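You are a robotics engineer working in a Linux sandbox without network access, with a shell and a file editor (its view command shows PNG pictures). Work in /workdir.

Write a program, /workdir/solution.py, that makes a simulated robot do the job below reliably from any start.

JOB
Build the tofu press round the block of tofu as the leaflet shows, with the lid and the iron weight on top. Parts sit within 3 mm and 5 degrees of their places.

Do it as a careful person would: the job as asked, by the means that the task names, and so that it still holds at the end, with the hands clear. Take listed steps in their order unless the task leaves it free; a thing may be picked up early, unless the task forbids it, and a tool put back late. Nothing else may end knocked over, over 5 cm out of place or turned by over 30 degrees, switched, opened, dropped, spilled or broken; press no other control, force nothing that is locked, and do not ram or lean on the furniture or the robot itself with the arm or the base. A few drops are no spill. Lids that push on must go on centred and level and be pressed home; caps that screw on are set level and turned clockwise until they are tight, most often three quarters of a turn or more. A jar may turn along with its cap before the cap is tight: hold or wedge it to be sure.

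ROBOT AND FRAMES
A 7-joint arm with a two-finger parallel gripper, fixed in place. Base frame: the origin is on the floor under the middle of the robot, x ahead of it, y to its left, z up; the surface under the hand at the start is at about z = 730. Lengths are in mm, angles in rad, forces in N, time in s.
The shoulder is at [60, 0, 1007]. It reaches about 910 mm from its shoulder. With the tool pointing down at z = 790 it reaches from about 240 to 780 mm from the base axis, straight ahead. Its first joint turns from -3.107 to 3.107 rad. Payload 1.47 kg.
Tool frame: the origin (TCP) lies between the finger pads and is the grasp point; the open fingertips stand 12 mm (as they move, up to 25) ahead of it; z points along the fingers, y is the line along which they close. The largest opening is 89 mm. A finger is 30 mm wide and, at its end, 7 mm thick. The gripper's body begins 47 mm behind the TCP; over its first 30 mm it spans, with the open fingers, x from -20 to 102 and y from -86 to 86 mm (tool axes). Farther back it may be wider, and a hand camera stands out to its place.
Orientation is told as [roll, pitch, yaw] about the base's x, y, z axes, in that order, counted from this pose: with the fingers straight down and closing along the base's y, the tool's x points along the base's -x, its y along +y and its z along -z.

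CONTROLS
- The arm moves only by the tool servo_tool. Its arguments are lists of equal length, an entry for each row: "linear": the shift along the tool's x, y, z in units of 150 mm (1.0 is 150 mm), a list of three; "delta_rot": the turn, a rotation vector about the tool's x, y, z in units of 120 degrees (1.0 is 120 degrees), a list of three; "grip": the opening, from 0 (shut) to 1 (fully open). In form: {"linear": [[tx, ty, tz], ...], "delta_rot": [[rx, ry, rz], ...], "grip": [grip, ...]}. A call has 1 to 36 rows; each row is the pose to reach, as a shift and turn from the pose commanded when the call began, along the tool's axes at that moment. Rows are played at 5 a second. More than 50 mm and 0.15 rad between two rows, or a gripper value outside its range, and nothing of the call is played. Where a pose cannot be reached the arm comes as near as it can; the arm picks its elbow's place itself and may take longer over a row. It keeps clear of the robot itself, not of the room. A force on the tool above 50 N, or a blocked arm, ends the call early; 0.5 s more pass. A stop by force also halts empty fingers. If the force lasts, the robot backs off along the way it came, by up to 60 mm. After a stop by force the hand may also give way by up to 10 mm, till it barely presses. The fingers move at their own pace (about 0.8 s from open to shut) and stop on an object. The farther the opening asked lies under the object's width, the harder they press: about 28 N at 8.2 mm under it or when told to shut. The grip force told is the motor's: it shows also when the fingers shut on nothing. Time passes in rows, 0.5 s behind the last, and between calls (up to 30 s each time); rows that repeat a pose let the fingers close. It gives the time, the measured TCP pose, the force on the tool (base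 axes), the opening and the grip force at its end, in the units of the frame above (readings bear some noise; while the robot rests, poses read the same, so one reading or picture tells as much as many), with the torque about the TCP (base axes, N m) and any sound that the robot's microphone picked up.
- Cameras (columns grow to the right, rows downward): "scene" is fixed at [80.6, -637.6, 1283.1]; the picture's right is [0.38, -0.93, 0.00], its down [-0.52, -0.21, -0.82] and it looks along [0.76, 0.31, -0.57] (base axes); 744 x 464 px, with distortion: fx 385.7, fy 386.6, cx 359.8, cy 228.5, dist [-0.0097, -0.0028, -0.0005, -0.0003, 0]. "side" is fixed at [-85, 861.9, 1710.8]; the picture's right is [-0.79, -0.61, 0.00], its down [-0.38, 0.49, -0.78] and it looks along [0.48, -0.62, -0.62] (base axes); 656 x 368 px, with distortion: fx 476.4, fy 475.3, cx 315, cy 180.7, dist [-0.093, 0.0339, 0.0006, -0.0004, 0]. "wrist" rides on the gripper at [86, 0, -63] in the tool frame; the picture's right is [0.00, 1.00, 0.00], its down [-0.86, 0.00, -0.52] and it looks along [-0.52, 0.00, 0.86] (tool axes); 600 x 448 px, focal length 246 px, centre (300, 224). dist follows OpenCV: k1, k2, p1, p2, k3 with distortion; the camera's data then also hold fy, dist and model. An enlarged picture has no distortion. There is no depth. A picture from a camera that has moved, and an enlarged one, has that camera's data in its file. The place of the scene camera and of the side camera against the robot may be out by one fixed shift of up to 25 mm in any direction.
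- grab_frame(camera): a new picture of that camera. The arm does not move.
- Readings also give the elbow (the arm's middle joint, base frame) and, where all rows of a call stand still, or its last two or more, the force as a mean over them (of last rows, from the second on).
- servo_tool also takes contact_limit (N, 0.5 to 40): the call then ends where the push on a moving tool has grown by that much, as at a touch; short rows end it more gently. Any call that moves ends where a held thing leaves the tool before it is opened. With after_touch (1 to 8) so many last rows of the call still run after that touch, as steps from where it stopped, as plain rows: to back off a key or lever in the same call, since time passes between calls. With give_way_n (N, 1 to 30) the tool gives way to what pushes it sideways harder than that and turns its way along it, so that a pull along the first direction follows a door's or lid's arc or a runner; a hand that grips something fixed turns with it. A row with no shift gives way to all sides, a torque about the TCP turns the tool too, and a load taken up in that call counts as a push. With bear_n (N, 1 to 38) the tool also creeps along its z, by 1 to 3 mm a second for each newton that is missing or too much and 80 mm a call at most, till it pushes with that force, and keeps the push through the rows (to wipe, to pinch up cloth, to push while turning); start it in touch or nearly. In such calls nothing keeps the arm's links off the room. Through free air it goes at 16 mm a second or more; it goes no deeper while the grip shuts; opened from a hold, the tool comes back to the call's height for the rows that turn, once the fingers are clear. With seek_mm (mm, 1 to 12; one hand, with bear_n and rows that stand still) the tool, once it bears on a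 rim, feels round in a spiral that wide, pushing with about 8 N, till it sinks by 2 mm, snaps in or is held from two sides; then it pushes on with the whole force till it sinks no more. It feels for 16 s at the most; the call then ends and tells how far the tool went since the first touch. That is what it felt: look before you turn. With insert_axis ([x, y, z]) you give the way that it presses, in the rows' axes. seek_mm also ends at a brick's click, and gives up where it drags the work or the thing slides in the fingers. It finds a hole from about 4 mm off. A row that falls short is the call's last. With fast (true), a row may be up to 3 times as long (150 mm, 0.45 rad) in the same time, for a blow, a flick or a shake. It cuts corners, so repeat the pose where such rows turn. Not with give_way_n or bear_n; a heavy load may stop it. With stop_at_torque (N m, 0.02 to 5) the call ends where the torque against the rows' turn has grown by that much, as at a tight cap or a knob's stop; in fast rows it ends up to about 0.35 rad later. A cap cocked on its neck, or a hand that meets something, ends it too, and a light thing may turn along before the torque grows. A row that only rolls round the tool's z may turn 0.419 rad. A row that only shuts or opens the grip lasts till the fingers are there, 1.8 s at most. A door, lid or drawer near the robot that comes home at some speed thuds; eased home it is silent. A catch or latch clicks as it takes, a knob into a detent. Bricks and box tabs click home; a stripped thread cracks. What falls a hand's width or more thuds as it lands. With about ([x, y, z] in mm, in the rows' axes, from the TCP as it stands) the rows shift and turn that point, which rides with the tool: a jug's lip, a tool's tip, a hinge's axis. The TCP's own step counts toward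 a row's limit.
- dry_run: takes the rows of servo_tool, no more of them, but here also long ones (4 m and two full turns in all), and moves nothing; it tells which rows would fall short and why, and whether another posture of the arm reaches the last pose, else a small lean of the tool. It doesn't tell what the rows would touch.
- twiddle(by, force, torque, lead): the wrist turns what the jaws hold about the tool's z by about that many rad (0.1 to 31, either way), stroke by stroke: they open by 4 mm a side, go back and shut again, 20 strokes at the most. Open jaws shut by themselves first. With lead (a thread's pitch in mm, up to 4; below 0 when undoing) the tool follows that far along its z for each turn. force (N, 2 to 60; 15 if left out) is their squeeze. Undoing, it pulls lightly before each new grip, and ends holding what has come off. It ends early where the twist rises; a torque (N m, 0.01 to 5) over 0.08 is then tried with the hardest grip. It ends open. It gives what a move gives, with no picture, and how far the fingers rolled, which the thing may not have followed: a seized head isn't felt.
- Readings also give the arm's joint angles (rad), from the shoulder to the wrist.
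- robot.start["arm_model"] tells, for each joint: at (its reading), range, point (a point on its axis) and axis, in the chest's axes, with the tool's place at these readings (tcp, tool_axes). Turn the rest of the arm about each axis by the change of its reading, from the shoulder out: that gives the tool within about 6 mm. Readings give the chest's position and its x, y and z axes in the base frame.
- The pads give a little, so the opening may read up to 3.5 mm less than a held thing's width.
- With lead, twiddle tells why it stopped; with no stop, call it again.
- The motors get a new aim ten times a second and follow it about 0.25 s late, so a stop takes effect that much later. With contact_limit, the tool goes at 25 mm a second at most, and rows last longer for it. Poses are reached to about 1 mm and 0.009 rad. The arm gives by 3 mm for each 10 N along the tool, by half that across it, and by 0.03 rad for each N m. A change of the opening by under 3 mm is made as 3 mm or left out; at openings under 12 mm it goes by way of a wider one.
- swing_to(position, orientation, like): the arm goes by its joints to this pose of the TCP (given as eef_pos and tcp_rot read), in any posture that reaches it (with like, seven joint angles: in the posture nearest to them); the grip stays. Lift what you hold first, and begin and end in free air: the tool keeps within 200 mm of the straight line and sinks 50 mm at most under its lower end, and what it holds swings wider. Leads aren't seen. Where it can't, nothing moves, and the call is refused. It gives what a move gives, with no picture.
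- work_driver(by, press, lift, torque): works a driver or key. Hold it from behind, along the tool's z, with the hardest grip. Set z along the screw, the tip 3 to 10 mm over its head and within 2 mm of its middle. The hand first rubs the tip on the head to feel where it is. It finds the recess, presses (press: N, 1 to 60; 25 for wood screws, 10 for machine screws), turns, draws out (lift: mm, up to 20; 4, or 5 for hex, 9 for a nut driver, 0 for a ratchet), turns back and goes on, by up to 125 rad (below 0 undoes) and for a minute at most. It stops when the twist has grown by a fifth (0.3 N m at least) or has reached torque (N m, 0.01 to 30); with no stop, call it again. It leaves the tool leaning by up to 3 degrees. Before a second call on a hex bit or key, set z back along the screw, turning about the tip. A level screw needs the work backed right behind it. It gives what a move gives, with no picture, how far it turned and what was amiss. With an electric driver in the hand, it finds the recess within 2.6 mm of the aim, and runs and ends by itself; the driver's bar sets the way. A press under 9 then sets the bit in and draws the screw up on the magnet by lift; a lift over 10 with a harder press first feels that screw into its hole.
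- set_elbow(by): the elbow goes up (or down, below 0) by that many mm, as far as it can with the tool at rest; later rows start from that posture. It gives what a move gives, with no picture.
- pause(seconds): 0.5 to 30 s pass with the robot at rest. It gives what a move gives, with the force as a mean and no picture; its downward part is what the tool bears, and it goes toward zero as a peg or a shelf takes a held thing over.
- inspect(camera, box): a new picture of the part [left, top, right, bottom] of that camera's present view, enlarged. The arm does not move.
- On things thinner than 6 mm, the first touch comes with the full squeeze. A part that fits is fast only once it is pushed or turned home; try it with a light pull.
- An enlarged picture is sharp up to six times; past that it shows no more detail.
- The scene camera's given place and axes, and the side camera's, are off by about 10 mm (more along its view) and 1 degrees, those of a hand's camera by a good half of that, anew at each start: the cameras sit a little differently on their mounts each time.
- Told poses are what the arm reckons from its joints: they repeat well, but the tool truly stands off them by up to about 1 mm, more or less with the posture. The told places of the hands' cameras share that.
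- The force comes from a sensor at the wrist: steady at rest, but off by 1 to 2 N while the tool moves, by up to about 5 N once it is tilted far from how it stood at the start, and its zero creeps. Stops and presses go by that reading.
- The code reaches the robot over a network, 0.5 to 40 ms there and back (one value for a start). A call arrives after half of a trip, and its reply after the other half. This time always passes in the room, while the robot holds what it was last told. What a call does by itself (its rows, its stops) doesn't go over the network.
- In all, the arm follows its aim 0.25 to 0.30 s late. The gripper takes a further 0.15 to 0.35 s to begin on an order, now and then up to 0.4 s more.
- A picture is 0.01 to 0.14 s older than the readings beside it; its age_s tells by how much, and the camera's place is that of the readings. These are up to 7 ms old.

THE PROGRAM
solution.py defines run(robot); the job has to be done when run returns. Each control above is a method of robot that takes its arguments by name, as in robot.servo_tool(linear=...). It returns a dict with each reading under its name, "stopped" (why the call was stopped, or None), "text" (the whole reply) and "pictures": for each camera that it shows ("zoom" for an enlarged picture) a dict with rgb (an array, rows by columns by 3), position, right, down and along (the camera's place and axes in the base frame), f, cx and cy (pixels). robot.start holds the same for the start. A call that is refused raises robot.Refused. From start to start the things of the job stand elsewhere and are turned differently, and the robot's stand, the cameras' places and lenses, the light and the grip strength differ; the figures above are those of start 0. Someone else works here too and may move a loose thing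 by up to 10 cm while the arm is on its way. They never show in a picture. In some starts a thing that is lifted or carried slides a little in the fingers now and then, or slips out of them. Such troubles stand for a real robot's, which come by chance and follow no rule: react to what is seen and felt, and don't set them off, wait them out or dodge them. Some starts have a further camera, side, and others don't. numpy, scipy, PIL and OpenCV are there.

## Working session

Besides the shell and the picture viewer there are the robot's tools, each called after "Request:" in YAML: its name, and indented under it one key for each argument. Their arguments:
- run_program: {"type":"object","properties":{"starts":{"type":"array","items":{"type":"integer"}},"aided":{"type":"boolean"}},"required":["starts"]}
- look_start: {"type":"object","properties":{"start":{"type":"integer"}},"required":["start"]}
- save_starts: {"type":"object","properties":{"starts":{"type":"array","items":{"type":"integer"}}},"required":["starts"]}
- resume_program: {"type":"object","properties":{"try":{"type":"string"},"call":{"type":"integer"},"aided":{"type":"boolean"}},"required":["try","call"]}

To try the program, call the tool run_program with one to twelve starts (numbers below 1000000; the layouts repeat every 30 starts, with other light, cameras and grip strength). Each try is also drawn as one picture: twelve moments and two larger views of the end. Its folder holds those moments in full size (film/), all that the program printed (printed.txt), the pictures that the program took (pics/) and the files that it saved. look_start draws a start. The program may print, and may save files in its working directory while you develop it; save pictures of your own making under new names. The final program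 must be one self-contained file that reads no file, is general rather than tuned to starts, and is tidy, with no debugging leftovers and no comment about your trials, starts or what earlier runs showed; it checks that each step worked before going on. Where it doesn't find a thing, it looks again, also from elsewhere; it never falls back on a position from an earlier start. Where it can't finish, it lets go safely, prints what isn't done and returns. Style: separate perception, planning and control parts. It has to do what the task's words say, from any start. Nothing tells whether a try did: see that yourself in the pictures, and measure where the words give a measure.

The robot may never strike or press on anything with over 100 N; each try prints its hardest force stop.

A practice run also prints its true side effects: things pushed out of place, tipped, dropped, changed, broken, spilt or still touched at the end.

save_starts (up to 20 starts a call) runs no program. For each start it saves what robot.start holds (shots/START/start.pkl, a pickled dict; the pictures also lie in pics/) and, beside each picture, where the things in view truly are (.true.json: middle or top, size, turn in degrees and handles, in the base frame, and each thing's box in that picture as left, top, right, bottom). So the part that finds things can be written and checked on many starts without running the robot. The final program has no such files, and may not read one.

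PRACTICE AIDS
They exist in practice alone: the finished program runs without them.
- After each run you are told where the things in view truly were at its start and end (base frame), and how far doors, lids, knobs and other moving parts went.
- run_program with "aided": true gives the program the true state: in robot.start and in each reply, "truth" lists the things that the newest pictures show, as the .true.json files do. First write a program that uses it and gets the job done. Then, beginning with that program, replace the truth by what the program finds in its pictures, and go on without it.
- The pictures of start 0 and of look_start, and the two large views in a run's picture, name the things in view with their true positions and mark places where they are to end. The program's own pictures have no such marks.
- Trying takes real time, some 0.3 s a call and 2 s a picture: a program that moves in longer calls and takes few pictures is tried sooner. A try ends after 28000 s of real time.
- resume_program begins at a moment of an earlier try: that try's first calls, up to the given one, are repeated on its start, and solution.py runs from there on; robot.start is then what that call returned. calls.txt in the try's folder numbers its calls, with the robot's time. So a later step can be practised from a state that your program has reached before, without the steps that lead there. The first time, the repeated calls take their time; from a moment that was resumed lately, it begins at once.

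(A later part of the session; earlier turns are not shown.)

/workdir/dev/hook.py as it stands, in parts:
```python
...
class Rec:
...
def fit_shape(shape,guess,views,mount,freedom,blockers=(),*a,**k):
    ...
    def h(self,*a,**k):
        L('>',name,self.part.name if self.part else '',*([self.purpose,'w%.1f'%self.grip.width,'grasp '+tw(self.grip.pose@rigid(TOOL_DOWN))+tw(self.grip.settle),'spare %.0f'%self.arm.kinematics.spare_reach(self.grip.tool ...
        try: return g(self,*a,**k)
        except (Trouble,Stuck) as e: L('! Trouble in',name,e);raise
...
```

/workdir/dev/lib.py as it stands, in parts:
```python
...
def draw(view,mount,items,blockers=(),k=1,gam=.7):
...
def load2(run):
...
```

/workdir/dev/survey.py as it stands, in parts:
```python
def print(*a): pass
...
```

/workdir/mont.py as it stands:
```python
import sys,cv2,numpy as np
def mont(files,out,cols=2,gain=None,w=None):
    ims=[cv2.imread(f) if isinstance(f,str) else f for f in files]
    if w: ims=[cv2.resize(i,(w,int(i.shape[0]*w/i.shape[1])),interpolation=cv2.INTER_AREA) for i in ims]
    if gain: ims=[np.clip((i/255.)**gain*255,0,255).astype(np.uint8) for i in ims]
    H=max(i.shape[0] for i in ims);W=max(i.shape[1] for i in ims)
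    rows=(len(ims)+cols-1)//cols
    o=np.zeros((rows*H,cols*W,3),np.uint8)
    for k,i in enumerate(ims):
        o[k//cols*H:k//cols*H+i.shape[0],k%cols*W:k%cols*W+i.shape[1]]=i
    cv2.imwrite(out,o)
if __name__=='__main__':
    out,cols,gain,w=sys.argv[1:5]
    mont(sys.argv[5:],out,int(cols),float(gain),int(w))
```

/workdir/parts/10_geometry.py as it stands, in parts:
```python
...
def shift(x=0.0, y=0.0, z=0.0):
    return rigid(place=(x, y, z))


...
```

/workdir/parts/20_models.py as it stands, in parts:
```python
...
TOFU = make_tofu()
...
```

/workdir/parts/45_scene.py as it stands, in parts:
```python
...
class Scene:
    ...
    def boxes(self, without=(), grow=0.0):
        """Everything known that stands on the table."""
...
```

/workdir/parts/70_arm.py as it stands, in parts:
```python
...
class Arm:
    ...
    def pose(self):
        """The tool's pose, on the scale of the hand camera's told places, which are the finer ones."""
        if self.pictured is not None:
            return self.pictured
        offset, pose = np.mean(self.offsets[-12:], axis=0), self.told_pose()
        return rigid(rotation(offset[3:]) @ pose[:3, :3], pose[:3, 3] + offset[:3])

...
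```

```bash
cd /workdir && cat > cl <<'E'
#!/bin/bash
# cl RUN FROM TO [fits]
python3 - "$@" <<'P'
import sys,re
run,a,b=sys.argv[1],int(sys.argv[2]),int(sys.argv[3]);fits=len(sys.argv)>4;n=0
for l in open(f'/workdir/runs/{run}/log.txt'):
    l=l.rstrip();m=re.match(r'\s+#(\d+) ',l)
    if m:n=int(m[1])
    if a<=n<=b:
        if l.startswith('  fit') and not fits: continue
        l=re.sub(r'stopped in row (\d+): the force on the tool changed.*got',r'TOUCH\1',l);l=re.sub(r"\{.contact_limit.: ([0-9.]*)\}",r'cl\1',l)
        l=l.replace(' servo rows ',' r').replace('; the commanded pose is now the measured one','');l=re.sub(r' err .*','',l);l=re.sub(r' +',' ',l)
        print(l[:200])
P
E
chmod +x cl; ./cl 033_start2 143 205
```

```text
 #143 r10 t232.7 pos [513.4 344.6 925. ] F [ 0.1 0. -0.6] w 8.8 gf 27.9 
 TRUTH short mould board [512.0, 345.0, 885.0] -93.0 tilt 2
> insert short board
 #146 r13 t237.1 pos [569.5 45.7 934.4] F [ 0. 0.1 -0.2] w 8.8 gf 27.7 
 TRUTH short mould board [569.0, 46.0, 895.0] -117.0 tilt 0
 #149 r7 cl3.0 t240.3 pos [568.5 46.1 909. ] F [-0.1 0.2 -0.5] w 8.8 gf 27.9 
 TRUTH short mould board [569.0, 46.0, 870.0] -117.0 tilt 0
 #153 r10 cl3.0 t244.2 pos [569.4 46.2 872.4] F [ 0.4 0.2 -0.1] w 8.8 gf 28.3 
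 TRUTH short mould board [569.0, 46.0, 832.0] -117.0 tilt 0
> seat short board
 #157 r36 cl2.0 t253.3 pos [569.5 46.1 830.4] F [0.2 0.3 0.1] w 8.8 gf 28.1 TOUCH36 
 #158 r4 cl10.0 t254.6 pos [570. 46.1 830.4] F [-0.7 -0.4 2.8] w 8.8 gf 28.0 
 TRUTH short mould board [570.0, 46.0, 791.0] -117.0 tilt 0
 HOME seat short board True (-0.25 0.59 -0.21 | 0.10 0.14 -0.07)
 #162 r2 t257.7 pos [569.2 45.6 827.9] F [ 0.2 -0.1 0.6] w 20.8 gf 0.3 
 #163 r8 cl8.0 t259.8 pos [569.5 45.9 858.2] F [-0.1 -0.1 -0.1] w 20.8 gf 0.0 
 #164 r4 t261.2 pos [569. 46. 902.9] F [ 0. 0. -0.1] w 20.8 gf 0.0 
> check short board
 HOME adopt short board True (-0.48 0.48 0.58 | 0.03 0.19 -0.01)
> take short board insert w9.0 grasp (0.00 0.00 6.82 | 0.00 0.00 0.00)(0.00 0.00 0.00 | 0.00 0.00 0.00) spare 111 [566.25 342.14 806.05] yaw -93.40 tilt 0.00
 #167 r12 t265.9 pos [565.6 342.4 931.7] F [ 0. -0.1 -0.2] w 36.0 gf 0.1 
 #170 r5 t268.7 pos [563.3 341.7 861.4] F [-0.1 0.1 0. ] w 36.0 gf 0.1 
 #173 r12 cl3.0 t272.9 pos [564.2 341.7 813. ] F [0. 0. 0.] w 36.0 gf 0.3 
 #174 r2 t274.5 pos [564.6 341.5 813.1] F [1. 0.3 0. ] w 8.8 gf 27.8 
 #175 r10 t277.0 pos [563.2 341.5 924.7] F [-0.1 0.1 -0.4] w 8.8 gf 27.9 
 TRUTH short mould board [562.0, 342.0, 884.0] -93.0 tilt 2
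> insert short board
 #178 r11 t281.0 pos [458.1 101.9 934.7] F [ 0.1 0.3 -0.6] w 8.8 gf 27.7 
 TRUTH short mould board [459.0, 103.0, 895.0] -117.0 tilt 0
 #181 r7 cl3.0 t284.2 pos [458.4 102. 911.1] F [ 0. 0.2 -0.4] w 8.8 gf 27.7 
 TRUTH short mould board [459.0, 103.0, 872.0] -117.0 tilt 0
 #185 r10 cl3.0 t288.1 pos [458.5 102.8 875.6] F [-0.7 0.1 4.8] w 8.8 gf 27.6 
 TRUTH short mould board [458.0, 103.0, 837.0] -117.0 tilt 1
 #189 r3 cl3.0 t290.7 pos [458.2 102.5 871.4] F [-1.1 0.2 4.9] w 8.8 gf 28.3 
 #193 r3 cl3.0 t293.4 pos [458.5 103.2 867.8] F [-1.2 0.1 5.1] w 8.8 gf 27.8 
 #197 r3 cl3.0 t296.0 pos [458.5 102.9 863.3] F [-1.3 0.2 5.2] w 8.8 gf 27.7 
 #201 r5 t299.0 pos [458.2 102.6 909. ] F [-0.3 0. -0.2] w 8.8 gf 28.4 
 TRUTH short mould board [458.0, 103.0, 884.0] -117.0 tilt 0
> set_down short board
 #204 r16 t304.1 pos [319.8 480.3 880. ] F [ 0.1 -0.1 -0.2] w 8.8 gf 27.8 
 TRUTH short mould board [319.0, 480.0, 855.0] -120.0 tilt 0
```

```bash
cd /workdir && for a in "6 128 142" "7 190 204" "8 186 200" "1 155 168"; do set -- $a; echo "== $1"; ./cl 033_start$1 $2 $3 | grep -E "^>|cl10|r2 |HOME"; done; cat dev/lib.py; cat dev/t20.py | head -40
```

```text
== 6
> seat long board
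 #134 r4 cl10.0 t214.6 pos [512.9 -38.9 832.8] F [-3.7 -0.1 5.1] w 8.7 gf 28.1 
 HOME seat long board True (-0.13 0.08 -0.32 | -0.01 0.17 0.10)
 #138 r2 t217.0 pos [512.3 -39. 830.5] F [-0.4 -0.2 0.2] w 21.2 gf 0.0 
> check long board
 HOME adopt long board True (0.24 0.36 0.02 | 0.77 -0.15 -0.03)
> take short board insert w9.0 grasp (0.00 0.00 6.82 | 0.00 0.00 0.00)(0.00 0.00 0.00 | 0.00 0.00 0.00) spare 149 [585.69 226.99 805.96] yaw -91.33 tilt 0.00
== 7
> seat short board
 #196 r4 cl10.0 t321.7 pos [534.1 99.6 830.4] F [-0.5 -0.4 4.6] w 8.6 gf 27.5 
 HOME seat short board True (0.27 0.40 -0.52 | 0.19 0.31 0.19)
 #200 r2 t324.4 pos [532.9 99.2 828.5] F [-0.6 -0.4 1.8] w 20.9 gf 0.0 
> check short board
 HOME adopt short board True (-0.09 0.12 -0.27 | 0.15 0.21 -0.04)
> take lid insert w18.0 grasp (0.00 0.00 45.00 | 0.00 0.00 75.00)(0.00 0.00 0.00 | 0.00 0.00 0.00) spare 60 [716.83 -99.74 741.60] yaw 129.90 tilt 0.04
== 8
> seat short board
 #192 r4 cl10.0 t301.8 pos [611.5 107.5 831.6] F [-1.3 0.8 2.8] w 9.2 gf 25.9 
 HOME seat short board True (-0.32 -0.41 -0.05 | 0.11 0.10 0.03)
 #196 r2 t304.5 pos [611.5 107.6 829.6] F [-0.4 0.1 -0.4] w 20.8 gf 0.0 
> check short board
 HOME adopt short board True (-0.07 -0.40 -0.49 | 0.08 0.05 -0.07)
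> take lid insert w18.0 grasp (0.00 0.00 45.00 | 0.00 0.00 105.00)(0.00 0.00 0.00 | 0.00 0.00 0.00) spare 162 [473.40 141.34 740.75] yaw 34.24 tilt 0.08
== 1
> seat short board
 #160 r4 cl10.0 t251.0 pos [487. 198.4 830. ] F [-2.1 -0.7 5.3] w 8.8 gf 27.5 
 HOME seat short board True (0.72 -0.54 -0.48 | 0.01 -0.12 0.28)
 #164 r2 t253.8 pos [486.1 197.9 828.2] F [-1.4 -0.1 2.1] w 20.7 gf 0.1 
> check short board
 HOME adopt short board True (-0.33 -0.35 0.41 | -0.05 0.38 0.26)
> take short board insert w9.0 grasp (0.00 0.00 6.82 | 0.00 0.00 0.00)(0.00 0.00 0.00 | 0.00 0.00 0.00) spare 128 [487.56 412.10 805.60] yaw -61.30 tilt 0.00
import glob,pickle,sys,time
for _f in sorted(glob.glob('/workdir/parts/[1-6]*.py')): exec(compile(open(_f).read(),_f,'exec'))
from mont import mont
np.set_printoptions(precision=3,suppress=True,linewidth=200)
def draw(view,mount,items,blockers=(),k=1,gam=.7):
    im=cv2.resize((255*(view.rgb[...,::-1]/255.)**gam).astype(np.uint8),None,fx=k,fy=k,interpolation=cv2.INTER_CUBIC)
    for shape,pose in items:
        e=Edges(view,mount,shape,pose,blockers)
        if len(e)<1: continue
        e.search(1.5);m,s=e.misses(mount,pose,1.2)
        for p,q in zip(e.pixels,s):
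            cv2.circle(im,tuple(np.round(((p+.5)*k-.5)*16).astype(int).tolist()),16,(255,0,0) if q>.5 else (0,0,255),-1,cv2.LINE_AA,4)
    return im
def show(T): return '[%.2f %.2f %.2f] yaw %.2f tilt %.2f'%(*T[:3,3],np.degrees(yaw_of(T)),np.degrees(tilt_of(T)))
def edge_stats(shape,pose,views,mount,blockers=()):
    """mean outward miss per straight edge group"""
    out={}
    for v in views:
        e=Edges(v,mount,shape,pose,blockers)
        if len(e)<6: continue
        e.search(2);m,s=e.misses(mount,pose,1.0);J=e.jacobian(mount,pose)[:,:3]
        for p,mm,ss,j in zip(e.points,m,s,J):
            if ss<.2: continue
            i=np.argmin(np.linalg.norm(shape.samples[:,:3]-p,axis=1));t=abs(shape.samples[i,3:6]);q=abs(shape.samples[i,:3])
            if max(t)>.99999 and shape is not RING and np.hypot(*q[:2])>12:
                ax=int(np.argmax(t));key=tuple('*' if a==ax else round(float(q[a]),1) for a in range(3));d=np.sign(p)*(np.arange(3)!=ax)*[1,1,0]
            else: key=('r',round(float(np.hypot(*q[:2])),1),round(float(q[2]),1) if t[2]<.5 else '*');d=p*[1,1,0]
            out.setdefault(key,[]).append(mm*np.sign(j@d))
    for k,v in sorted(out.items(),key=str): print('   ',k,len(v),'%.2f +- %.2f'%(np.median(v),np.std(v)))
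def load(run):
    L=pickle.load(open(glob.glob(f'/workdir/runs/{run}/log.pkl')[-1],'rb'))
    for l in L:
        l['pic']['rgb']=cv2.imdecode(l['pic'].pop('png'),1);l['view']=View(l['pic'],l['width'])
    return L
def truths(L):
    T={}
    for l in L:
        g={}
        for t in l['truth'] or []: g.setdefault(t['name'].split()[0],[]).append(t)
        for k,v in g.items():
            if len(v)>len(T.get(k,[])): T[k]=v
    return T
def truepose(t): return level(t['centre'][0],t['centre'][1],t['foot_top_z'][1],deg(t['yaw']))
def load2(run):
    D=pickle.load(open(glob.glob(f'/workdir/runs/{run}/log.pkl')[-1],'rb'))
    for l in D['pics']:
        l['pic']['rgb']=cv2.imdecode(l['pic'].pop('png'),1);l['view']=View(l['pic'],l['width'])
    S={s.name:s for s in (SLAB,TOFU,LONG,SHORT,LID,RING,LEAFLET)}
    for f in D['fits']:
        f['V']=[D['pics'][i]['view'] for i in f['views']]
        if f['samples'] is None: f['shape']=S[f['name']]
        else: s=Shape(f['name'],1,1,1);s.samples=f['samples'];s.solids=f['solids'];f['shape']=s
    return D['pics'],D['fits']
exec(open('/workdir/dev/lib.py').read())
rng=np.random.default_rng(0)
good={};bad={}
for run in sys.argv[1:]:
    P,F=load2(run)
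    for f in F:
        if f['who'] in('track_press','track') and f['score']>.5:
            key=(f['who'],f['name'],len(f['V'])>1)
            g=fit_shape(f['shape'],f['guess'],f['V'],f['mount'],f['freedom'],f['blockers'],*f['a'],**f['k'])
            good.setdefault(key,[]).append(g.shares)
            if g.shares.min()<.62: print('lowgood',run,[x is f for x in F].index(True),key,g.shares,round(g.seen))
            for _ in range(2):
                d=shift(rng.choice([-1,1])*rng.uniform(12,70),rng.uniform(-3,3))
                k=dict(f['k']);
                if 'anchor' in k: k['anchor']=k['anchor']@d
                g=fit_shape(f['shape'],f['guess']@d,f['V'],f['mount'],f['freedom'],f['blockers'],*f['a'],**k)
                if g.seen>0 and gap(g.pose,f['pose'])[0]>4: bad.setdefault(key,[]).append(g.shares);g.shares.min()>.5 and print('highbad',run,[x is f for x in F].index(True),key,g.shares,round(g.seen),'d',round(d[0,3]),untwist(inverse(f['pose'])@g.pose)[:3].round(1))
    del P,F
for k in good:
    G=np.array(good[k]);B=np.array(bad.get(k,[[0,0,0]]))
    print(k,len(G),'good score',np.percentile(G[:,0],[0,10,50]).round(2),'least',np.percentile(G[:,1:].min(1),[0,10,50]).round(2),'| bad',len(B),np.percentile(B[:,0],[50,90,100]).round(2),np.percentile(B[:,1:].min(1),[50,90,100]).round(2))
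```

```bash
cd /workdir && cat parts/30_fit.py; sed -n 1,94p parts/20_models.py
```

```text
# =============================================================================
# Perception: fitting part models to the edges in hand camera pictures
# =============================================================================

NOMINAL_MOUNT = rigid(rotation(Z * deg(90)) @ rotation(X * deg(-31.13)), (86.2, 0.0, -62.5))
FIXED = 1e-5


class View:
    """A picture of the hand camera with the tool pose that it was taken from."""

    def __init__(self, picture, opening):
        axes = np.array([picture[k] for k in ("right", "down", "along")]).T
        told = rigid(Rotation.from_matrix(axes).as_matrix(), picture["position"])
        self.tool = told @ inverse(NOMINAL_MOUNT)
        self.opening = opening
        self.f = picture["f"]
        self.centre = np.array([picture["cx"], picture["cy"]]) - 0.5
        self.rgb = np.asarray(picture["rgb"])
        self.size = np.array(self.rgb.shape[1::-1])
        self.blurs = {}
        self.load = []

    def covers(self, grow):
        """The boxes of the fingers, and of what they carry in a view of other things."""
        return finger_boxes(self.tool, self.opening, grow) + self.load

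    def blurred(self, sigma):
        if sigma not in self.blurs:
            self.blurs[sigma] = cv2.GaussianBlur(self.rgb.astype(np.float32), (0, 0), sigma)
        return self.blurs[sigma]

    def project(self, mount, points):
        """Pixels and depths of points of the base frame."""
        local = carry(inverse(self.tool @ mount), points)
        depth = np.maximum(local[..., 2], 1e-3)
        return local[..., :2] / depth[..., None] * self.f + self.centre, depth

    def inside(self, pixels, margin=2):
        return np.all((pixels >= margin) & (pixels <= self.size - 1 - margin), axis=-1)

    def colours(self, pixels, sigma):
        grid = np.clip(pixels, -10, 5000).astype(np.float32)
        return cv2.remap(self.blurred(sigma), grid[..., 0], grid[..., 1], cv2.INTER_LINEAR,
                         borderMode=cv2.BORDER_REPLICATE)


def hidden(points, eye, boxes):
    """Which points lie behind one of the boxes, as seen from the eye."""
    result = np.zeros(len(points), bool)
    for pose, half in boxes:
        local = (points - pose[:3, 3]) @ pose[:3, :3]
        ray = (eye - pose[:3, 3]) @ pose[:3, :3] - local
        ray[np.abs(ray) < 1e-9] = 1e-9
        a, b = (-half - local) / ray, (half - local) / ray
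        enter, leave = np.minimum(a, b).max(1), np.maximum(a, b).min(1)
        result |= (enter < leave) & (leave > 0) & (enter < 1)
    return result


class Edges:
    """The samples of a shape that show in a view, and the picture's edges near each."""

    STEPS = 14
    CHOICES = 3

    def __init__(self, view, mount, shape, pose, blockers):
        self.view = view
        eye = (view.tool @ mount)[:3, 3]
        point, tangent, first, second, bright = (shape.samples[:, i:i + 3] for i in range(0, 15, 3))
        radius, as_outline, as_crease, tone = shape.samples[:, 15:].T
        sight = unit(carry(inverse(pose), eye) - point)
        shows_first, shows_second = dots(first, sight) > 0.07, dots(second, sight) > 0.07
        outline = shows_first != shows_second
        weight = outline * as_outline + (shows_first & shows_second) * as_crease
        across = unit(np.cross(tangent, sight))
        across *= np.where(dots(across, first + second) < 0, -1, 1)[:, None]
        point = point + across * radius[:, None]
        bright = bright - across * (tone * (outline & ~bright.any(1)))[:, None]

        world = carry(pose, point)
        pixels, depth = view.project(mount, world)
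        keep = (weight > 0) & (depth > 20) & view.inside(pixels, 4) & (np.abs(dots(tangent, sight)) < 0.97)
        boxes = shape.boxes(pose, -1.3) + view.covers(2.0) + list(blockers)
        keep[keep] = ~hidden(world[keep], eye, boxes)

        self.points, self.weight, self.pixels = point[keep], weight[keep], pixels[keep]
        self.scale = depth[keep] / view.f
        along = unit(view.project(mount, carry(pose, (point + 0.1 * tangent)[keep]))[0] - self.pixels)
        self.along, self.normal = along, along[:, ::-1] * (1, -1)
        lit = view.project(mount, carry(pose, (point + 0.1 * bright)[keep]))[0] - self.pixels
        self.polarity = np.sign(dots(lit, self.normal)) * bright[keep].any(1)

    def __len__(self):
        return len(self.points)

    def search(self, reach):
        """Finds the strongest picture edges within reach (mm) across each sample."""
        span = np.maximum(reach / self.scale, 4.0)
        pace = span / self.STEPS
        sigma = min((0.8, 1.3, 2.0, 3.0), key=lambda s: abs(s - np.median(pace)))
        ticks = np.arange(-self.STEPS - 1, self.STEPS + 2)
        line = self.pixels[:, None] + self.normal[:, None] * (pace[:, None] * ticks)[..., None]
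        side = self.along[:, None] * 2.0 * sigma
        profile = sum(self.view.colours(line + side * k, sigma) for k in (-1, 0, 1)) / 3
        slope = np.gradient(profile, axis=1) * (2.5 * np.hypot(sigma, 0.7) / pace)[:, None, None]
        contrast = np.linalg.norm(slope, axis=2) / (np.linalg.norm(profile, axis=2).mean(1, keepdims=True) + 25)
        wrong_way = slope[..., 0] * self.polarity[:, None] < 0
        contrast = np.where(wrong_way, 0.15 * contrast, contrast)
        before, here, after = contrast[:, :-2], contrast[:, 1:-1], contrast[:, 2:]
        peak = (here > before) & (here >= after) & self.view.inside(line[:, 1:-1])
        nudge = 0.5 * (before - after) / np.minimum(before - 2 * here + after, -1e-9)
        best = np.argsort(-here * peak, axis=1)[:, :self.CHOICES]
        strength = np.take_along_axis(here * peak, best, 1)
        self.offsets = np.take_along_axis(ticks[1:-1] + np.clip(nudge, -1, 1), best, 1) * pace[:, None]
        self.trust = strength ** 2 / (strength ** 2 + 0.06 ** 2) * np.sqrt(strength / (strength[:, :1] + 1e-9))

    def misses(self, mount, pose, tolerance):
        """For each sample, the distance (mm) to its likeliest edge and how well that fits."""
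        moved = dots(self.view.project(mount, carry(pose, self.points))[0] - self.pixels, self.normal)
        miss = (self.offsets - moved[:, None]) * self.scale[:, None]
        spread = np.maximum(tolerance, 0.8 * self.scale)[:, None]
        support = self.trust / (1 + (miss / spread) ** 2) ** 2
        best = np.argmax(support, axis=1)[:, None]
        return np.take_along_axis(miss, best, 1)[:, 0], np.take_along_axis(support, best, 1)[:, 0]

    def jacobian(self, mount, pose):
        """How the samples move across their edges (mm) with the part's and the mount's twist."""
        relative = inverse(self.view.tool @ mount) @ pose
        local = carry(relative, self.points)
        push = np.c_[self.normal, -dots(self.normal, local[:, :2]) / local[:, 2]]
        own = push @ relative[:3, :3]
        return np.c_[own, np.cross(self.points, own), -push, -np.cross(local, push)]


class Fit:
    """A fitted pose.

    Its score is the share of the visible edges that were found, or less if those
    that fix it lengthways or sideways are missing.
    """

    def __init__(self, pose, mount, score, seen):
        self.pose, self.mount, self.score, self.seen = pose, mount, score, seen


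def fit_shape(shape, guess, views, mount, freedom, blockers=(), reaches=(6, 3, 1.5, 1.5),
              mount_freedom=(FIXED,) * 6, anchor=None):
    """Refines a pose, and the camera mount if that is free, until model and pictures agree.

    Freedoms are the standard deviations of the twists about the anchor (or the guess).
    """
    stiffness = 1 / np.r_[freedom, mount_freedom] ** 2
    anchor = guess if anchor is None else anchor
    pose, first_mount, found = guess, mount, []
    for reach in reaches:
        found = [e for e in (Edges(v, mount, shape, pose, blockers) for v in views) if len(e) >= 6]
        if not found:
            return Fit(guess, first_mount, 0.0, 0.0)
        for edges in found:
            edges.search(reach)
        for tolerance in (0.7 * reach, 0.45 * reach, 0.3 * reach):
            strain = np.r_[untwist(inverse(anchor) @ pose), untwist(inverse(first_mount) @ mount)]
            normal, pull = np.diag(stiffness), -stiffness * strain
            for edges in found:
                miss, support = edges.misses(mount, pose, tolerance)
                noise = 0.2 ** 2 + (0.4 * edges.scale) ** 2 + (0.15 * tolerance) ** 2
                jacobian = edges.jacobian(mount, pose)
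                weighted = jacobian.T * (0.25 * edges.weight * support / noise)
                normal += weighted @ jacobian
                pull += weighted @ miss
            step = np.linalg.solve(normal, pull)
            pose, mount = pose @ twist(step[:6]), mount @ twist(step[6:])
    weights = np.vstack([e.weight[:, None] * np.c_[np.ones(len(e)), e.jacobian(mount, pose)[:, :2] ** 2] for e in found])
    shares = np.concatenate([e.misses(mount, pose, 1.2)[1] for e in found]) @ weights / (weights.sum(0) + 1e-9)
    return Fit(pose, mount, min(shares[0], 0.15 + shares[1:].min()), weights[:, 0].sum())


def hand_eye(views, sightings, guess):
    """The mount and the slab's level pose that explain where the slab seemed to be in each view.

    Returns them with the remaining error in mm.
    """
    marks = np.array([(x, y, 0) for x in (-80, 80) for y in (-40, 40)])
    seen = [view.project(NOMINAL_MOUNT, carry(pose, marks))[0] for view, pose in zip(views, sightings)]
    spread = np.array([6, 6, 6, 0.008, 0.008, 0.008, 20, 20, 0.5, 0.1])

    def errors(x):
        mount, points = NOMINAL_MOUNT @ twist(x[:6]), carry(guess @ level(*x[6:]), marks)
        shown = [view.project(mount, points) for view in views]
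        return np.ravel([(p - q) * depth[:, None] / v.f for (p, depth), q, v in zip(shown, seen, views)])

    x = optimize.least_squares(lambda x: np.r_[errors(x) / 0.4, x / spread], np.zeros(10), x_scale="jac").x
    return NOMINAL_MOUNT @ twist(x[:6]), guess @ level(*x[6:]), errors(x).std()

# =============================================================================
# Part models: the edges that a camera can see, and the solids that hide them
# =============================================================================

FULL_OPENING = 88.8
THICKNESS = 9.0
GROOVE_Y, GROOVE_DEPTH = 36.5, 8.0
SLOT_X, SLOT_WIDTH, SLOT_DEPTH = 62.5, 9.8, 35.0
SLAB_HEIGHT, TOFU_HEIGHT, LID_THICKNESS, RING_HEIGHT = 26.0, 48.0, 12.0, 30.0
PEG_RADIUS, PEG_HEIGHT, RING_RADIUS = 9.0, 58.0, 28.0
RACK_FLOOR = 8.0
NONE = np.zeros(3)
LEAFLET_UP = np.array([0, np.sin(deg(28)), np.cos(deg(28))])


class Shape:
    """A rigid part. Its origin is the middle of its top face, x is its long way.

    Each edge sample has a place, a tangent, the normals of the two faces that
    meet there, the direction of its brighter side, a rounding radius, a weight
    for when it is an outline and for when both faces show, and a tone: whether
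    the part is brighter (1) or darker (-1) than what lies behind it.
    """

    def __init__(self, name, length, width, height, tone=0):
        self.name = name
        self.size = np.array([length, width, height], float)
        self.tone = tone
        self.samples = np.zeros((0, 19))
        self.solids = []

    def add(self, points, tangents, first, second, radius, bright, outline, crease):
        count = len(points)
        columns = [np.broadcast_to(c, (count, 3)) for c in (points, tangents, first, second, bright)]
        columns += [np.full((count, 1), c) for c in (radius, outline, crease, self.tone)]
        self.samples = np.vstack([self.samples, np.hstack(columns)])

    def line(self, a, b, first, second, radius=0.0, bright=NONE, outline=1.0, crease=0.0, spacing=4.0):
        a, b = np.array(a, float), np.array(b, float)
        count = max(2, round(np.linalg.norm(b - a) / spacing))
        points = a + np.outer((np.arange(count) + 0.5) / count, b - a)
        self.add(points, unit(b - a), first, second, radius, bright, outline, crease)

    def mark(self, a, b, bright, weight=1.0, spacing=4.0):
        self.line(a, b, Z, Z, bright=bright, crease=weight, spacing=spacing)

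    def rim(self, radius, z, face, outward=1, bright=0, outline=1.0, crease=0.0, spacing=3.0):
        angles = np.linspace(0, 2 * np.pi, round(2 * np.pi * radius / spacing), endpoint=False)
        radial = np.c_[np.cos(angles), np.sin(angles), 0 * angles]
        self.add(radial * radius + Z * z, np.cross(Z, radial), face, radial * outward,
                 0.0, radial * bright, outline, crease)

    def barrel(self, radius, low, high, weight=1.0):
        for sx, sy in itertools.product((-1, 1), repeat=2):
            self.line(Z * low, Z * high, X * sx, Y * sy, radius, outline=weight)

    def solid(self, low, high):
        low, high = np.array(low, float), np.array(high, float)
        self.solids.append((shift(*(low + high) / 2), (high - low) / 2))

    def block(self, radius, crease=0.0, foot=1.0):
        """The twelve edges and the solid of the part's bounding box."""
        half, middle = self.size / 2, -Z * self.size[2] / 2
        axes = np.eye(3)
        for i, j, k in ((0, 1, 2), (1, 0, 2), (2, 0, 1)):
            for sj, sk in itertools.product((-1, 1), repeat=2):
                centre = middle + axes[j] * sj * (half[j] - radius) + axes[k] * sk * (half[k] - radius)
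                run = axes[i] * (half[i] - radius - 1)
                at_foot = k == 2 and sk < 0
                self.line(centre - run, centre + run, axes[j] * sj, axes[k] * sk, radius,
                          outline=foot if at_foot else 1.0, crease=crease)
        self.solid(middle - half, middle + half)
        return self

    def boxes(self, pose, grow=0.0):
        return [(pose @ place, half + grow) for place, half in self.solids]

    def corners(self, pose):
        signs = np.array(list(itertools.product((-1, 1), repeat=3)))
        return np.vstack([carry(place, signs * half) for place, half in self.boxes(pose)])

    def lying(self, roll=0.0, height=0.0):
        """The pose of the part rolled about its long way, its middle over the origin and its lowest corner at a height."""
        pose = turn(X, roll) @ shift(z=self.size[2] / 2)
        return raised(pose, height - self.corners(pose)[:, 2].min())


def make_slab():
    slab = Shape("slab", 210, 140, SLAB_HEIGHT).block(radius=2.0, foot=0.3)
    slab.samples[:, 16] *= 0.3
    for s in (-1, 1):
        for inner in (-1, 1):
            slab.mark((-50, s * 26 + 0.9 * inner, 0), (50, s * 26 + 0.9 * inner, 0), -Y * inner)
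```

```bash
cd /workdir && cat > dev/t21.py <<'E'
exec(open('/workdir/dev/lib.py').read())
ims=[]
for run in sys.argv[1:]:
    P,F=load2(run)
    print(run)
    for i,f in enumerate(F):
        if f['who']!='track_press' or f['score']<.5: continue
        nxt=F[i+1] if i+1<len(F) else None
        if not nxt or nxt['who']!='track_seated' or nxt['name'] in('lid','ring weight'): continue
        if len(f['V'])==3: continue
        slab=f['pose']
        bl=[(slab@p,h+1) for p,h in f['solids'] if abs(h[2]-24)>.1 or abs(h[1]-28)>.1]
        if nxt['name']!='tofu': bl+=nxt['shape'].boxes(nxt['pose'],1.0)
        tr=P[f['views'][-1]]['truth']
        tt=[t for t in tr if t['name']=='firm tofu block'];ts=[t for t in tr if 'slab' in t['name']]
        g=fit_shape(TOFU,slab@shift(z=48),f['V'],f['mount'],(3,3,.7,.005,.005,.04),bl,(6,3,1.5,1.5))
        d=g.pose[:2,3]-slab[:2,3]
        t=np.array(tt[0]['centre'][:2])-ts[0]['centre'][:2] if tt and ts else None
        print('  fit',i,nxt['name'],len(f['V']),'sc %.2f n %.0f'%(g.score,g.seen),'d',d.round(1),'z %.1f'%(g.pose[2,3]-slab[2,3]-48),'true',t)
        if 'short' in nxt['name']: ims.append(draw(f['V'][0],f['mount'],[(TOFU,g.pose)],bl))
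    del P,F
cv2.imwrite('pics/t21.png',mont(ims[:6],3) if ims else None)
E
grep -n "def mont" -A12 mont.py; PYTHONPATH=$PYTHONPATH:/workdir python3 dev/t21.py 033_start2 033_start6 033_start7 033_start8 033_start4 033_start9
```

```text
2:def mont(files,out,cols=2,gain=None,w=None):
3-    ims=[cv2.imread(f) if isinstance(f,str) else f for f in files]
4-    if w: ims=[cv2.resize(i,(w,int(i.shape[0]*w/i.shape[1])),interpolation=cv2.INTER_AREA) for i in ims]
5-    if gain: ims=[np.clip((i/255.)**gain*255,0,255).astype(np.uint8) for i in ims]
6-    H=max(i.shape[0] for i in ims);W=max(i.shape[1] for i in ims)
7-    rows=(len(ims)+cols-1)//cols
8-    o=np.zeros((rows*H,cols*W,3),np.uint8)
9-    for k,i in enumerate(ims):
10-        o[k//cols*H:k//cols*H+i.shape[0],k%cols*W:k%cols*W+i.shape[1]]=i
11-    cv2.imwrite(out,o)
12-if __name__=='__main__':
13-    out,cols,gain,w=sys.argv[1:5]
14-    mont(sys.argv[5:],out,int(cols),float(gain),int(w))
033_start2
  fit 62 tofu 1 sc 0.90 n 88 d [0.2 0.3] z -0.7 true [0. 0.]
  fit 76 long board 1 sc 0.86 n 61 d [-0.1  0.1] z -0.3 true [0. 0.]
  fit 90 long board 1 sc 0.95 n 63 d [0.  0.4] z 0.2 true [0. 0.]
  fit 104 short board 1 sc 0.89 n 48 d [-2.5  1.8] z 1.0 true [-3.  1.]
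  fit 252 short board 1 sc 0.98 n 37 d [-0.9  3.4] z -0.2 true [0. 4.]
033_start6
  fit 62 tofu 1 sc 0.92 n 88 d [ 0.5 -0.3] z -0.9 true [0. 0.]
  fit 87 long board 1 sc 0.91 n 78 d [ 0.  -0.1] z -0.2 true [0. 0.]
  fit 89 long board 4 sc 0.85 n 289 d [ 0.2 -0. ] z -0.1 true [0. 0.]
  fit 103 long board 1 sc 0.71 n 34 d [1.1 0.9] z 0.4 true [1. 3.]
  fit 128 short board 1 sc 0.97 n 36 d [0.2 3. ] z -0.1 true [1. 3.]
  fit 179 short board 1 sc 0.98 n 34 d [0.8 3.2] z 0.1 true [1. 3.]
033_start7
  fit 62 tofu 1 sc 0.92 n 88 d [ 0.2 -0.5] z -1.0 true [ 0. -1.]
  fit 76 long board 1 sc 0.89 n 53 d [0.  0.1] z -0.2 true [ 0. -1.]
  fit 90 long board 1 sc 0.90 n 76 d [-0.1  0.1] z -0.6 true [ 0. -1.]
  fit 104 short board 1 sc 0.98 n 49 d [ 0.2 -0.5] z 0.8 true [ 0. -1.]
  fit 118 short board 1 sc 0.72 n 41 d [ 0.2 -3.7] z 0.0 true [ 1. -4.]
033_start8
  fit 62 tofu 1 sc 0.94 n 92 d [ 0.8 -0.1] z -1.0 true [1. 0.]
  fit 76 long board 1 sc 0.83 n 66 d [-0.1  0.1] z -0.4 true [1. 0.]
  fit 95 long board 1 sc 0.91 n 66 d [ 0.2 -0.2] z -0.2 true [1. 0.]
  fit 109 short board 1 sc 0.94 n 48 d [ 1.3 -0.7] z 1.0 true [1. 0.]
  fit 123 short board 1 sc 0.96 n 48 d [1.8 0.7] z -0.6 true [3. 0.]
033_start4
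  fit 73 tofu 1 sc 0.99 n 92 d [0.3 0.4] z -1.0 true [0. 1.]
  fit 87 long board 1 sc 0.94 n 71 d [-0.  -0.1] z -0.2 true [0. 1.]
  fit 125 long board 1 sc 0.93 n 68 d [0.7 0.5] z -0.5 true [0. 1.]
  fit 139 short board 1 sc 0.96 n 48 d [0.  0.3] z -0.2 true [0. 1.]
  fit 153 short board 1 sc 0.91 n 48 d [ 0.2 -0.2] z 0.9 true [0. 1.]
033_start9
  fit 64 tofu 1 sc 0.99 n 92 d [ 0.8 -0.5] z -0.7 true [1. 0.]
  fit 78 long board 1 sc 0.93 n 77 d [ 0.3 -0.5] z -0.7 true [1. 0.]
  fit 80 long board 4 sc 0.84 n 272 d [ 0.4 -0.4] z -0.6 true [1. 0.]
  fit 94 long board 1 sc 0.95 n 65 d [ 0.8 -0.4] z -0.5 true [1. 0.]
  fit 108 short board 1 sc 0.97 n 49 d [ 0.  -0.2] z -0.2 true [1. 0.]
  fit 122 short board 1 sc 0.95 n 48 d [-0.1  0. ] z -0.3 true [1. 0.]Traceback (most recent call last):
  File "/workdir/dev/t21.py", line 22, in <module>
    cv2.imwrite('pics/t21.png',mont(ims[:6],3) if ims else None)
                               ~~~~^^^^^^^^^^^
  File "/workdir/mont.py", line 11, in mont
    cv2.imwrite(out,o)
    ~~~~~~~~~~~^^^^^^^
cv2.error: OpenCV(4.12.0) :-1: error: (-5:Bad argument) in function 'imwrite'
> Overload resolution failed:
>  - Expected 'filename' to be a str or path-like object
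>  - Expected 'filename' to be a str or path-like object
```

```bash
cd /workdir && cat dev/mkseat.py; echo ------; cat dev/seat_test.py; echo -----; cat dev/ed.py; echo ----; cat parts/60_plan.py
```

```text
"""mkseat.py RUN CALL : writes dev/seat_state.py with the scene as it was at that call"""
exec(open('/workdir/dev/lib.py').read())
P,F=load2(sys.argv[1]);n=int(sys.argv[2])
F=[f for f in F if P[f['views'][-1]]['n']<=n]
last=lambda who,name=None:[f for f in F if f['who']==who and name in(None,f['name'])][-1]
p=last('track_press');t=last('track')
lit=lambda a:'np.array(%r)'%np.asarray(a).tolist()
o=open('dev/model.py').read()+'\nS_MOUNT=%s\nS_SLAB=%s\nS_TABLE=%r\n'%(lit(p['mount']),lit(p['pose']),float(last('calibrate')['pose'][2,3]-26))
open('dev/seat_state.py','w').write(o)
------

def resumed_job(robot):
    start=dict(robot.pause(seconds=.5));start['pictures']=robot.grab_frame(camera='wrist')['pictures'];start['arm_model']=MODEL;start['chest position']=[0,0,1007.1]
    rec=Rec(robot);rec.start=start;job=Job(rec);sc=job.scene
    sc.mount,sc.slab,sc.table=S_MOUNT,S_SLAB,S_TABLE
    for i,p in enumerate(sc.parts): p.pose=level(600+50*i,500,800,0)
    sc.tofu.place=sc.tofu.places[0];sc.tofu.pose=sc.slab@sc.tofu.place
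    return job
def run(robot):
  try:
    job=resumed_job(robot);sc=job.scene;arm=job.arm
    job.part=part=sc.boards[0];job.grip=[g for g in top_grips(LONG) if g.cost==0][0];job.holding=True;arm.opening=0
    job.grasp=job.grip.pose;part.pose=arm.pose@inverse(job.grasp);job.sight_held()
    choice=min(itertools.product(part.places,TWO_WAYS),key=lambda c:sum(gap(job.planner.goal(*c),part.pose)))
    for case in CASES:
        L('=====',case)
        job.line_up(choice,14);goal=job.planner.goal(*choice)
        off=goal@level(case[0]+1.3,case[1],0,deg(case[2]))
        o=trial(job,off)
        job.sight_held();d=untwist(inverse(goal@shift(z=-78))@part.pose@shift(z=-78))
        tr=[(t['centre'],t.get('tilt')) for t in _PICS[-1]['truth'] if t['centre'][0]<500 and 'long' in t['name']]
        print(case,o,np.r_[d[:3],np.degrees(d[3:])].round(1),tr,'grasp',tw(job.grasp@rigid(TOOL_DOWN)))
        arm.follow(arm.kinematics.path(arm.aim,raised(arm.aim,13),5))
  except Exception: print(traceback.format_exc()[-900:])
  finally: open('log.txt','w').write('\n'.join(_LOG))
def over(job,goal,h):
    foot=-Z*78;miss=carry(goal,foot)-carry(job.part.pose,foot);arm=job.arm
    return rigid(goal[:3,:3]@job.grasp[:3,:3],arm.pose[:3,3]+miss+Z*h)
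def trial(job,goal):
    arm=job.arm;top=over(job,goal,9.5);home=raised(top,-9.5)
    arm.play([top]*2)
    n=30
    rows=[shift(*(r*np.array([np.cos(a),np.sin(a),0])))@top for a,r in zip(np.arange(n)*2*np.pi/8,np.interp(np.arange(n),[0,12,22,n-3],[0.3,1.8,1.8,0]))]
    st=arm.play(rows,bear_n=BEAR);o='z%.1f F%s %s'%(arm.pose[2,3]-home[2,3],arm.force.round(1),(st or '')[:20])
    arm.aim=arm.pose
    st=arm.lower(arm.aim,max(1.5,arm.pose[2,3]-home[2,3]+2.5),6.0);o+=' | z%.1f'%(arm.pose[2,3]-home[2,3])
    job.felt(None);return o
BEAR=2.5
CASES=[(0,0,0),(-1.5,0,0),(1.5,0,0),(0,1.3,0),(0,-1.3,0),(0,0,.8),(0,0,-.8),(-2.5,0,0),(2.5,0,0),(0,2.2,0),(0,-2.2,0),(1.2,1.2,0),(-1.2,-1.2,0)]
-----
def sub(f,a,b,n=1):
    import glob
    f=glob.glob('/workdir/parts/%s*'%f)[0] if len(f)==2 else f
    s=open(f).read();assert a in s,(f,a);open(f,'w').write(s.replace(a,b,n))
----
# =============================================================================
# Planning: clearance, routes and the choice of a grip
# =============================================================================

INSERT, REST, DRAG = "insert", "rest", "drag"


def box_points(low, high, spacing):
    """Points on the faces of a box."""
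    axes = [np.linspace(a, b, int(np.ceil((b - a) / spacing)) + 1) for a, b in zip(low, high)]
    grid = np.stack(np.meshgrid(*axes), -1).reshape(-1, 3)
    return grid[np.any(np.isclose(grid, low) | np.isclose(grid, high), axis=1)]


def solid_points(boxes, spacing):
    return np.vstack([carry(pose, box_points(-half, half, spacing)) for pose, half in boxes])


HAND_BODY = np.vstack([box_points((-20, -86, -77), (20, 86, -47), 18), box_points((20, -45, -90), (105, 45, -47), 18),
                       box_points((-55, -60, -170), (60, 60, -77), 25), box_points((-50, -50, -300), (50, 50, -170), 35)])


@functools.lru_cache(maxsize=64)
def hand_points(opening):
    return np.vstack([solid_points(finger_boxes(np.eye(4), opening), 8), HAND_BODY])


def clearance(points, boxes, table):
    """The least distance of the points from the boxes and the table; below zero where they collide."""
    least = points[:, 2].min() - table
    low, high = points.min(0), points.max(0)
    for pose, half in boxes:
        if np.linalg.norm(np.clip(pose[:3, 3], low, high) - pose[:3, 3]) - np.linalg.norm(half) < least:
            least = min(least, box_distances(points, pose, half).min())
    return least


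def cheapest(options, further_cost, bound=np.inf):
    """The (cost, choice) pair that is cheapest once its further cost, which takes time to work out, is added."""
    best = bound, None
    for cost, choice in sorted(options, key=lambda option: option[0]):
        if cost >= best[0]:
            break
        cost += further_cost(choice)
        if cost < best[0]:
            best = cost, choice
    return best


class Planner:
    def __init__(self, scene, kinematics):
        self.scene, self.kinematics = scene, kinematics

    def room(self, points, poses, without=()):
        cloud = np.vstack([carry(pose, points) for pose in poses])
        return clearance(cloud, self.scene.boxes(without), self.scene.table)

    # ---- routes

    def pulled_in(self, tool, margin=8.0):
        """The pose, moved toward the robot as far as its reach calls for."""
        inward = unit((self.kinematics.shoulder - tool[:3, 3]) * (1, 1, 0))
        for distance in range(0, 300, 2):
            pose = shift(*inward * distance) @ tool
            if self.kinematics.spare_reach(pose) >= margin:
                return pose
        return tool

    def rise(self, tool, height, step=12.0):
        """A path straight up, which bends toward the robot only where its reach ends."""
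        heights = np.linspace(0, height, int(height / step) + 2)[1:]
        return [self.pulled_in(raised(tool, h), 2.5) for h in heights]

    def route(self, start, end, opening, part=None, step=30.0):
        """A path for the hand, and the part that it holds, that is within reach and keeps clear; or None."""
        points, held = hand_points(opening), np.eye(4)
        if part is not None:
            held = inverse(start) @ part.pose
            points = np.vstack([points, solid_points(part.shape.boxes(held), 15)])
        needed = min(15.0, *(self.room(points, [pose], [part]) - 2 for pose in (start, end)))
        reach = min(3.0, *(self.kinematics.spare_reach(pose) - 0.5 for pose in (start, end)))
        best = 12.0, None
        for rise, radius in ((None, None), (0, None), (0, 620), (40, 620), (40, 520), (100, 520), (180, 450)):
            stops = [start, end]
            if rise is not None:
                top = max(start[2, 3], end[2, 3]) + rise
                middle = [self.pulled_in(self.at_radius(raised(p, top - p[2, 3]), radius)) for p in stops]
                stops = [start, *middle, end]
            path = [pose for a, b in zip(stops, stops[1:]) if gap(a, b)[0] > 1 or b is end
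                    for pose in self.kinematics.path(a, b, step, held)]
            short = max(0, reach - min(map(self.kinematics.spare_reach, path)))
            short += 100 * max(0, max(abs(self.kinematics.wrist_turn(p)) for p in path[1:]) - 2.95)
            short += max(0, needed - min(self.room(points, path[i:i + 3], [part]) for i in range(0, len(path), 3)))
            if short < best[0]:
                best = short, path
            if short == 0:
                break
        return best[1]

    @staticmethod
    def at_radius(tool, radius):
        distance = np.hypot(*tool[:2, 3])
        if radius is None or distance <= radius:
            return tool
        return shift(*tool[:2, 3] * (radius / distance - 1)) @ tool

    # ---- what a pose costs

    def reach_cost(self, tools):
        """The cost of a set of tool poses to the arm; infinite if one is out of its reach."""
        spare = min(map(self.kinematics.spare_reach, tools))
        wrist = max(abs(self.kinematics.wrist_turn(tool)) for tool in tools)
        if spare < 3 or wrist > MAX_WRIST_TURN or max(tool[2, 2] for tool in tools) > -np.cos(deg(63)):
            return np.inf
        return 0.6 * max(0, 18 - spare) + 4 * max(0, 7 - spare) + 8 * max(0, wrist - 2.0) + 0.5 * wrist

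    def room_cost(self, tools, opening, part):
        """The cost of how near the hand comes to anything but the part; infinite if it collides."""
        room = self.room(hand_points(opening), tools, [part])
        return np.inf if room < 1.0 else 0.8 * max(0, 15 - room) + 3 * max(0, 4 - room)

    def pick_cost(self, part, grip):
        tool = grip.tool(part)
        if depth_inside(carry(tool, hand_points(grip.opening)), part.shape.boxes(part.pose)) > -1.0:
            return np.inf
        failures = sum(np.all(np.less(gap(grip.pose, pose), (12, 0.2))) for pose in part.failed_grips)
        way_in = [tool, raised(tool, 18), backed(tool, 25), backed(tool, 55)]
        return 20 * failures + self.room_cost(way_in, grip.opening, part)

    # ---- where a held part can go: each gives the least cost, and the choice or None

    def goal(self, place, spin):
        return self.scene.slab @ place @ turn(Z, spin)

    def best_place(self, part, grip, grasp):
        """A free place in the press, and which way round the part goes in."""
        def tools(choice):
            tool = self.goal(*choice) @ grasp
            return [tool, raised(tool, HANDLING[part.shape].hovers[0] + 10), backed(tool, 30)]

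        spins = ALL_ROUND if part.shape is RING else TWO_WAYS
        options = [(self.reach_cost(tools(choice)) + 8 - 0.01 * np.hypot(*self.goal(*choice)[:2, 3]), choice)
                   for choice in itertools.product(self.scene.free_places(part), spins)]
        return cheapest(options, lambda choice: self.room_cost(tools(choice), grip.parting, part))

    def best_rest(self, part, grip, grasp):
        """A pose on a bare spot of the table: upright, or else flat with the board's top toward the robot."""
        shape, options = part.shape, []
        radius = np.hypot(*shape.size[::2]) / 2
        for roll in (0, 90, -90) if shape in BOARDS else (0,):
            lying = shape.lying(deg(roll), self.scene.table)
            if (lying @ grasp)[2, 2] > -np.cos(deg(63)):
                continue
            for (room, spot), yaw in itertools.product(self.scene.spots, ALL_ROUND[::2]):
                rest = level(*spot[:2], 0, yaw) @ lying
                tool = rest @ grasp
                cost = self.reach_cost([tool, raised(tool, 90)]) + max(0, radius + 30 - room)
                cost += 2 * abs(self.kinematics.wrist_turn(tool))
                if roll:
                    cost += 80 + 20 * (1 + rest[:2, 2] @ unit(spot[:2]))
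                if room > radius - 10:
                    options.append((cost, rest))

        def further_cost(rest):
            room = clearance(solid_points(shape.boxes(rest), 15), self.scene.boxes([part]), -np.inf)
            return np.inf if room < 15 else max(0, 50 - room) + self.room_cost([rest @ grasp], grip.parting, part)

        return cheapest(options, further_cost)

    def best_drag(self, part, grip, grasp):
        """A tool pose on the way to which the tofu slides nearer and turns its end to the robot."""
        start = part.pose @ grip.settle
        inward = unit((self.kinematics.shoulder - start[:3, 3]) * (1, 1, 0))
        outline, options = solid_points(part.shape.boxes(np.eye(4)), 15), []
        for distance, heading, yaw in itertools.product((30, 70, 120), deg([0, -35, 35]), deg([0, -20, 20, -40, 40])):
            end = shift(*rotation(Z * heading) @ inward * distance) @ start @ turn(Z, yaw)
            cost = 0.3 * (130 - distance * np.cos(heading)) + 25 * abs(end[:3, 1] @ inward)
            options.append((cost, end @ grasp))

        def further_cost(end):
            path = self.kinematics.path(start @ grasp, end, 8, inverse(grasp))
            cloud = np.vstack([carry(tool @ inverse(grasp), outline) for tool in path[::3]])
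            if clearance(cloud, self.scene.boxes([part]), -np.inf) < 5:
                return np.inf
            return self.reach_cost(path[2:]) + self.room_cost(path[::3], grip.parting, part)

        return cheapest(options, further_cost)

    # ---- the choice of a grip

    def plan(self, part):
        """The cost, grip and purpose of the best next move of a part; the grip is None if there is none."""
        shape = part.shape
        ways = [(0, INSERT, top_grips, self.best_place), (50, REST, top_grips, self.best_rest)]
        if shape in BOARDS:
            ways.append((60, REST, flat_grips, self.best_rest))
        if shape is TOFU:
            ways.append((90, DRAG, dragging_grips, self.best_drag))
        best = np.inf, None, None
        for detour, purpose, grips, onward in ways:
            def further_cost(grip):
                cost = self.pick_cost(part, grip)
                return cost + onward(part, grip, grip.pose)[0] if cost < np.inf else cost

            if detour < best[0]:
                options = [(detour + grip.cost + self.reach_cost([grip.tool(part), raised(grip.tool(part), 15)]), grip)
                           for grip in grips(shape)]
                cost, grip = cheapest(options, further_cost, best[0])
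                if grip is not None:
                    best = cost, grip, purpose
        return best
```

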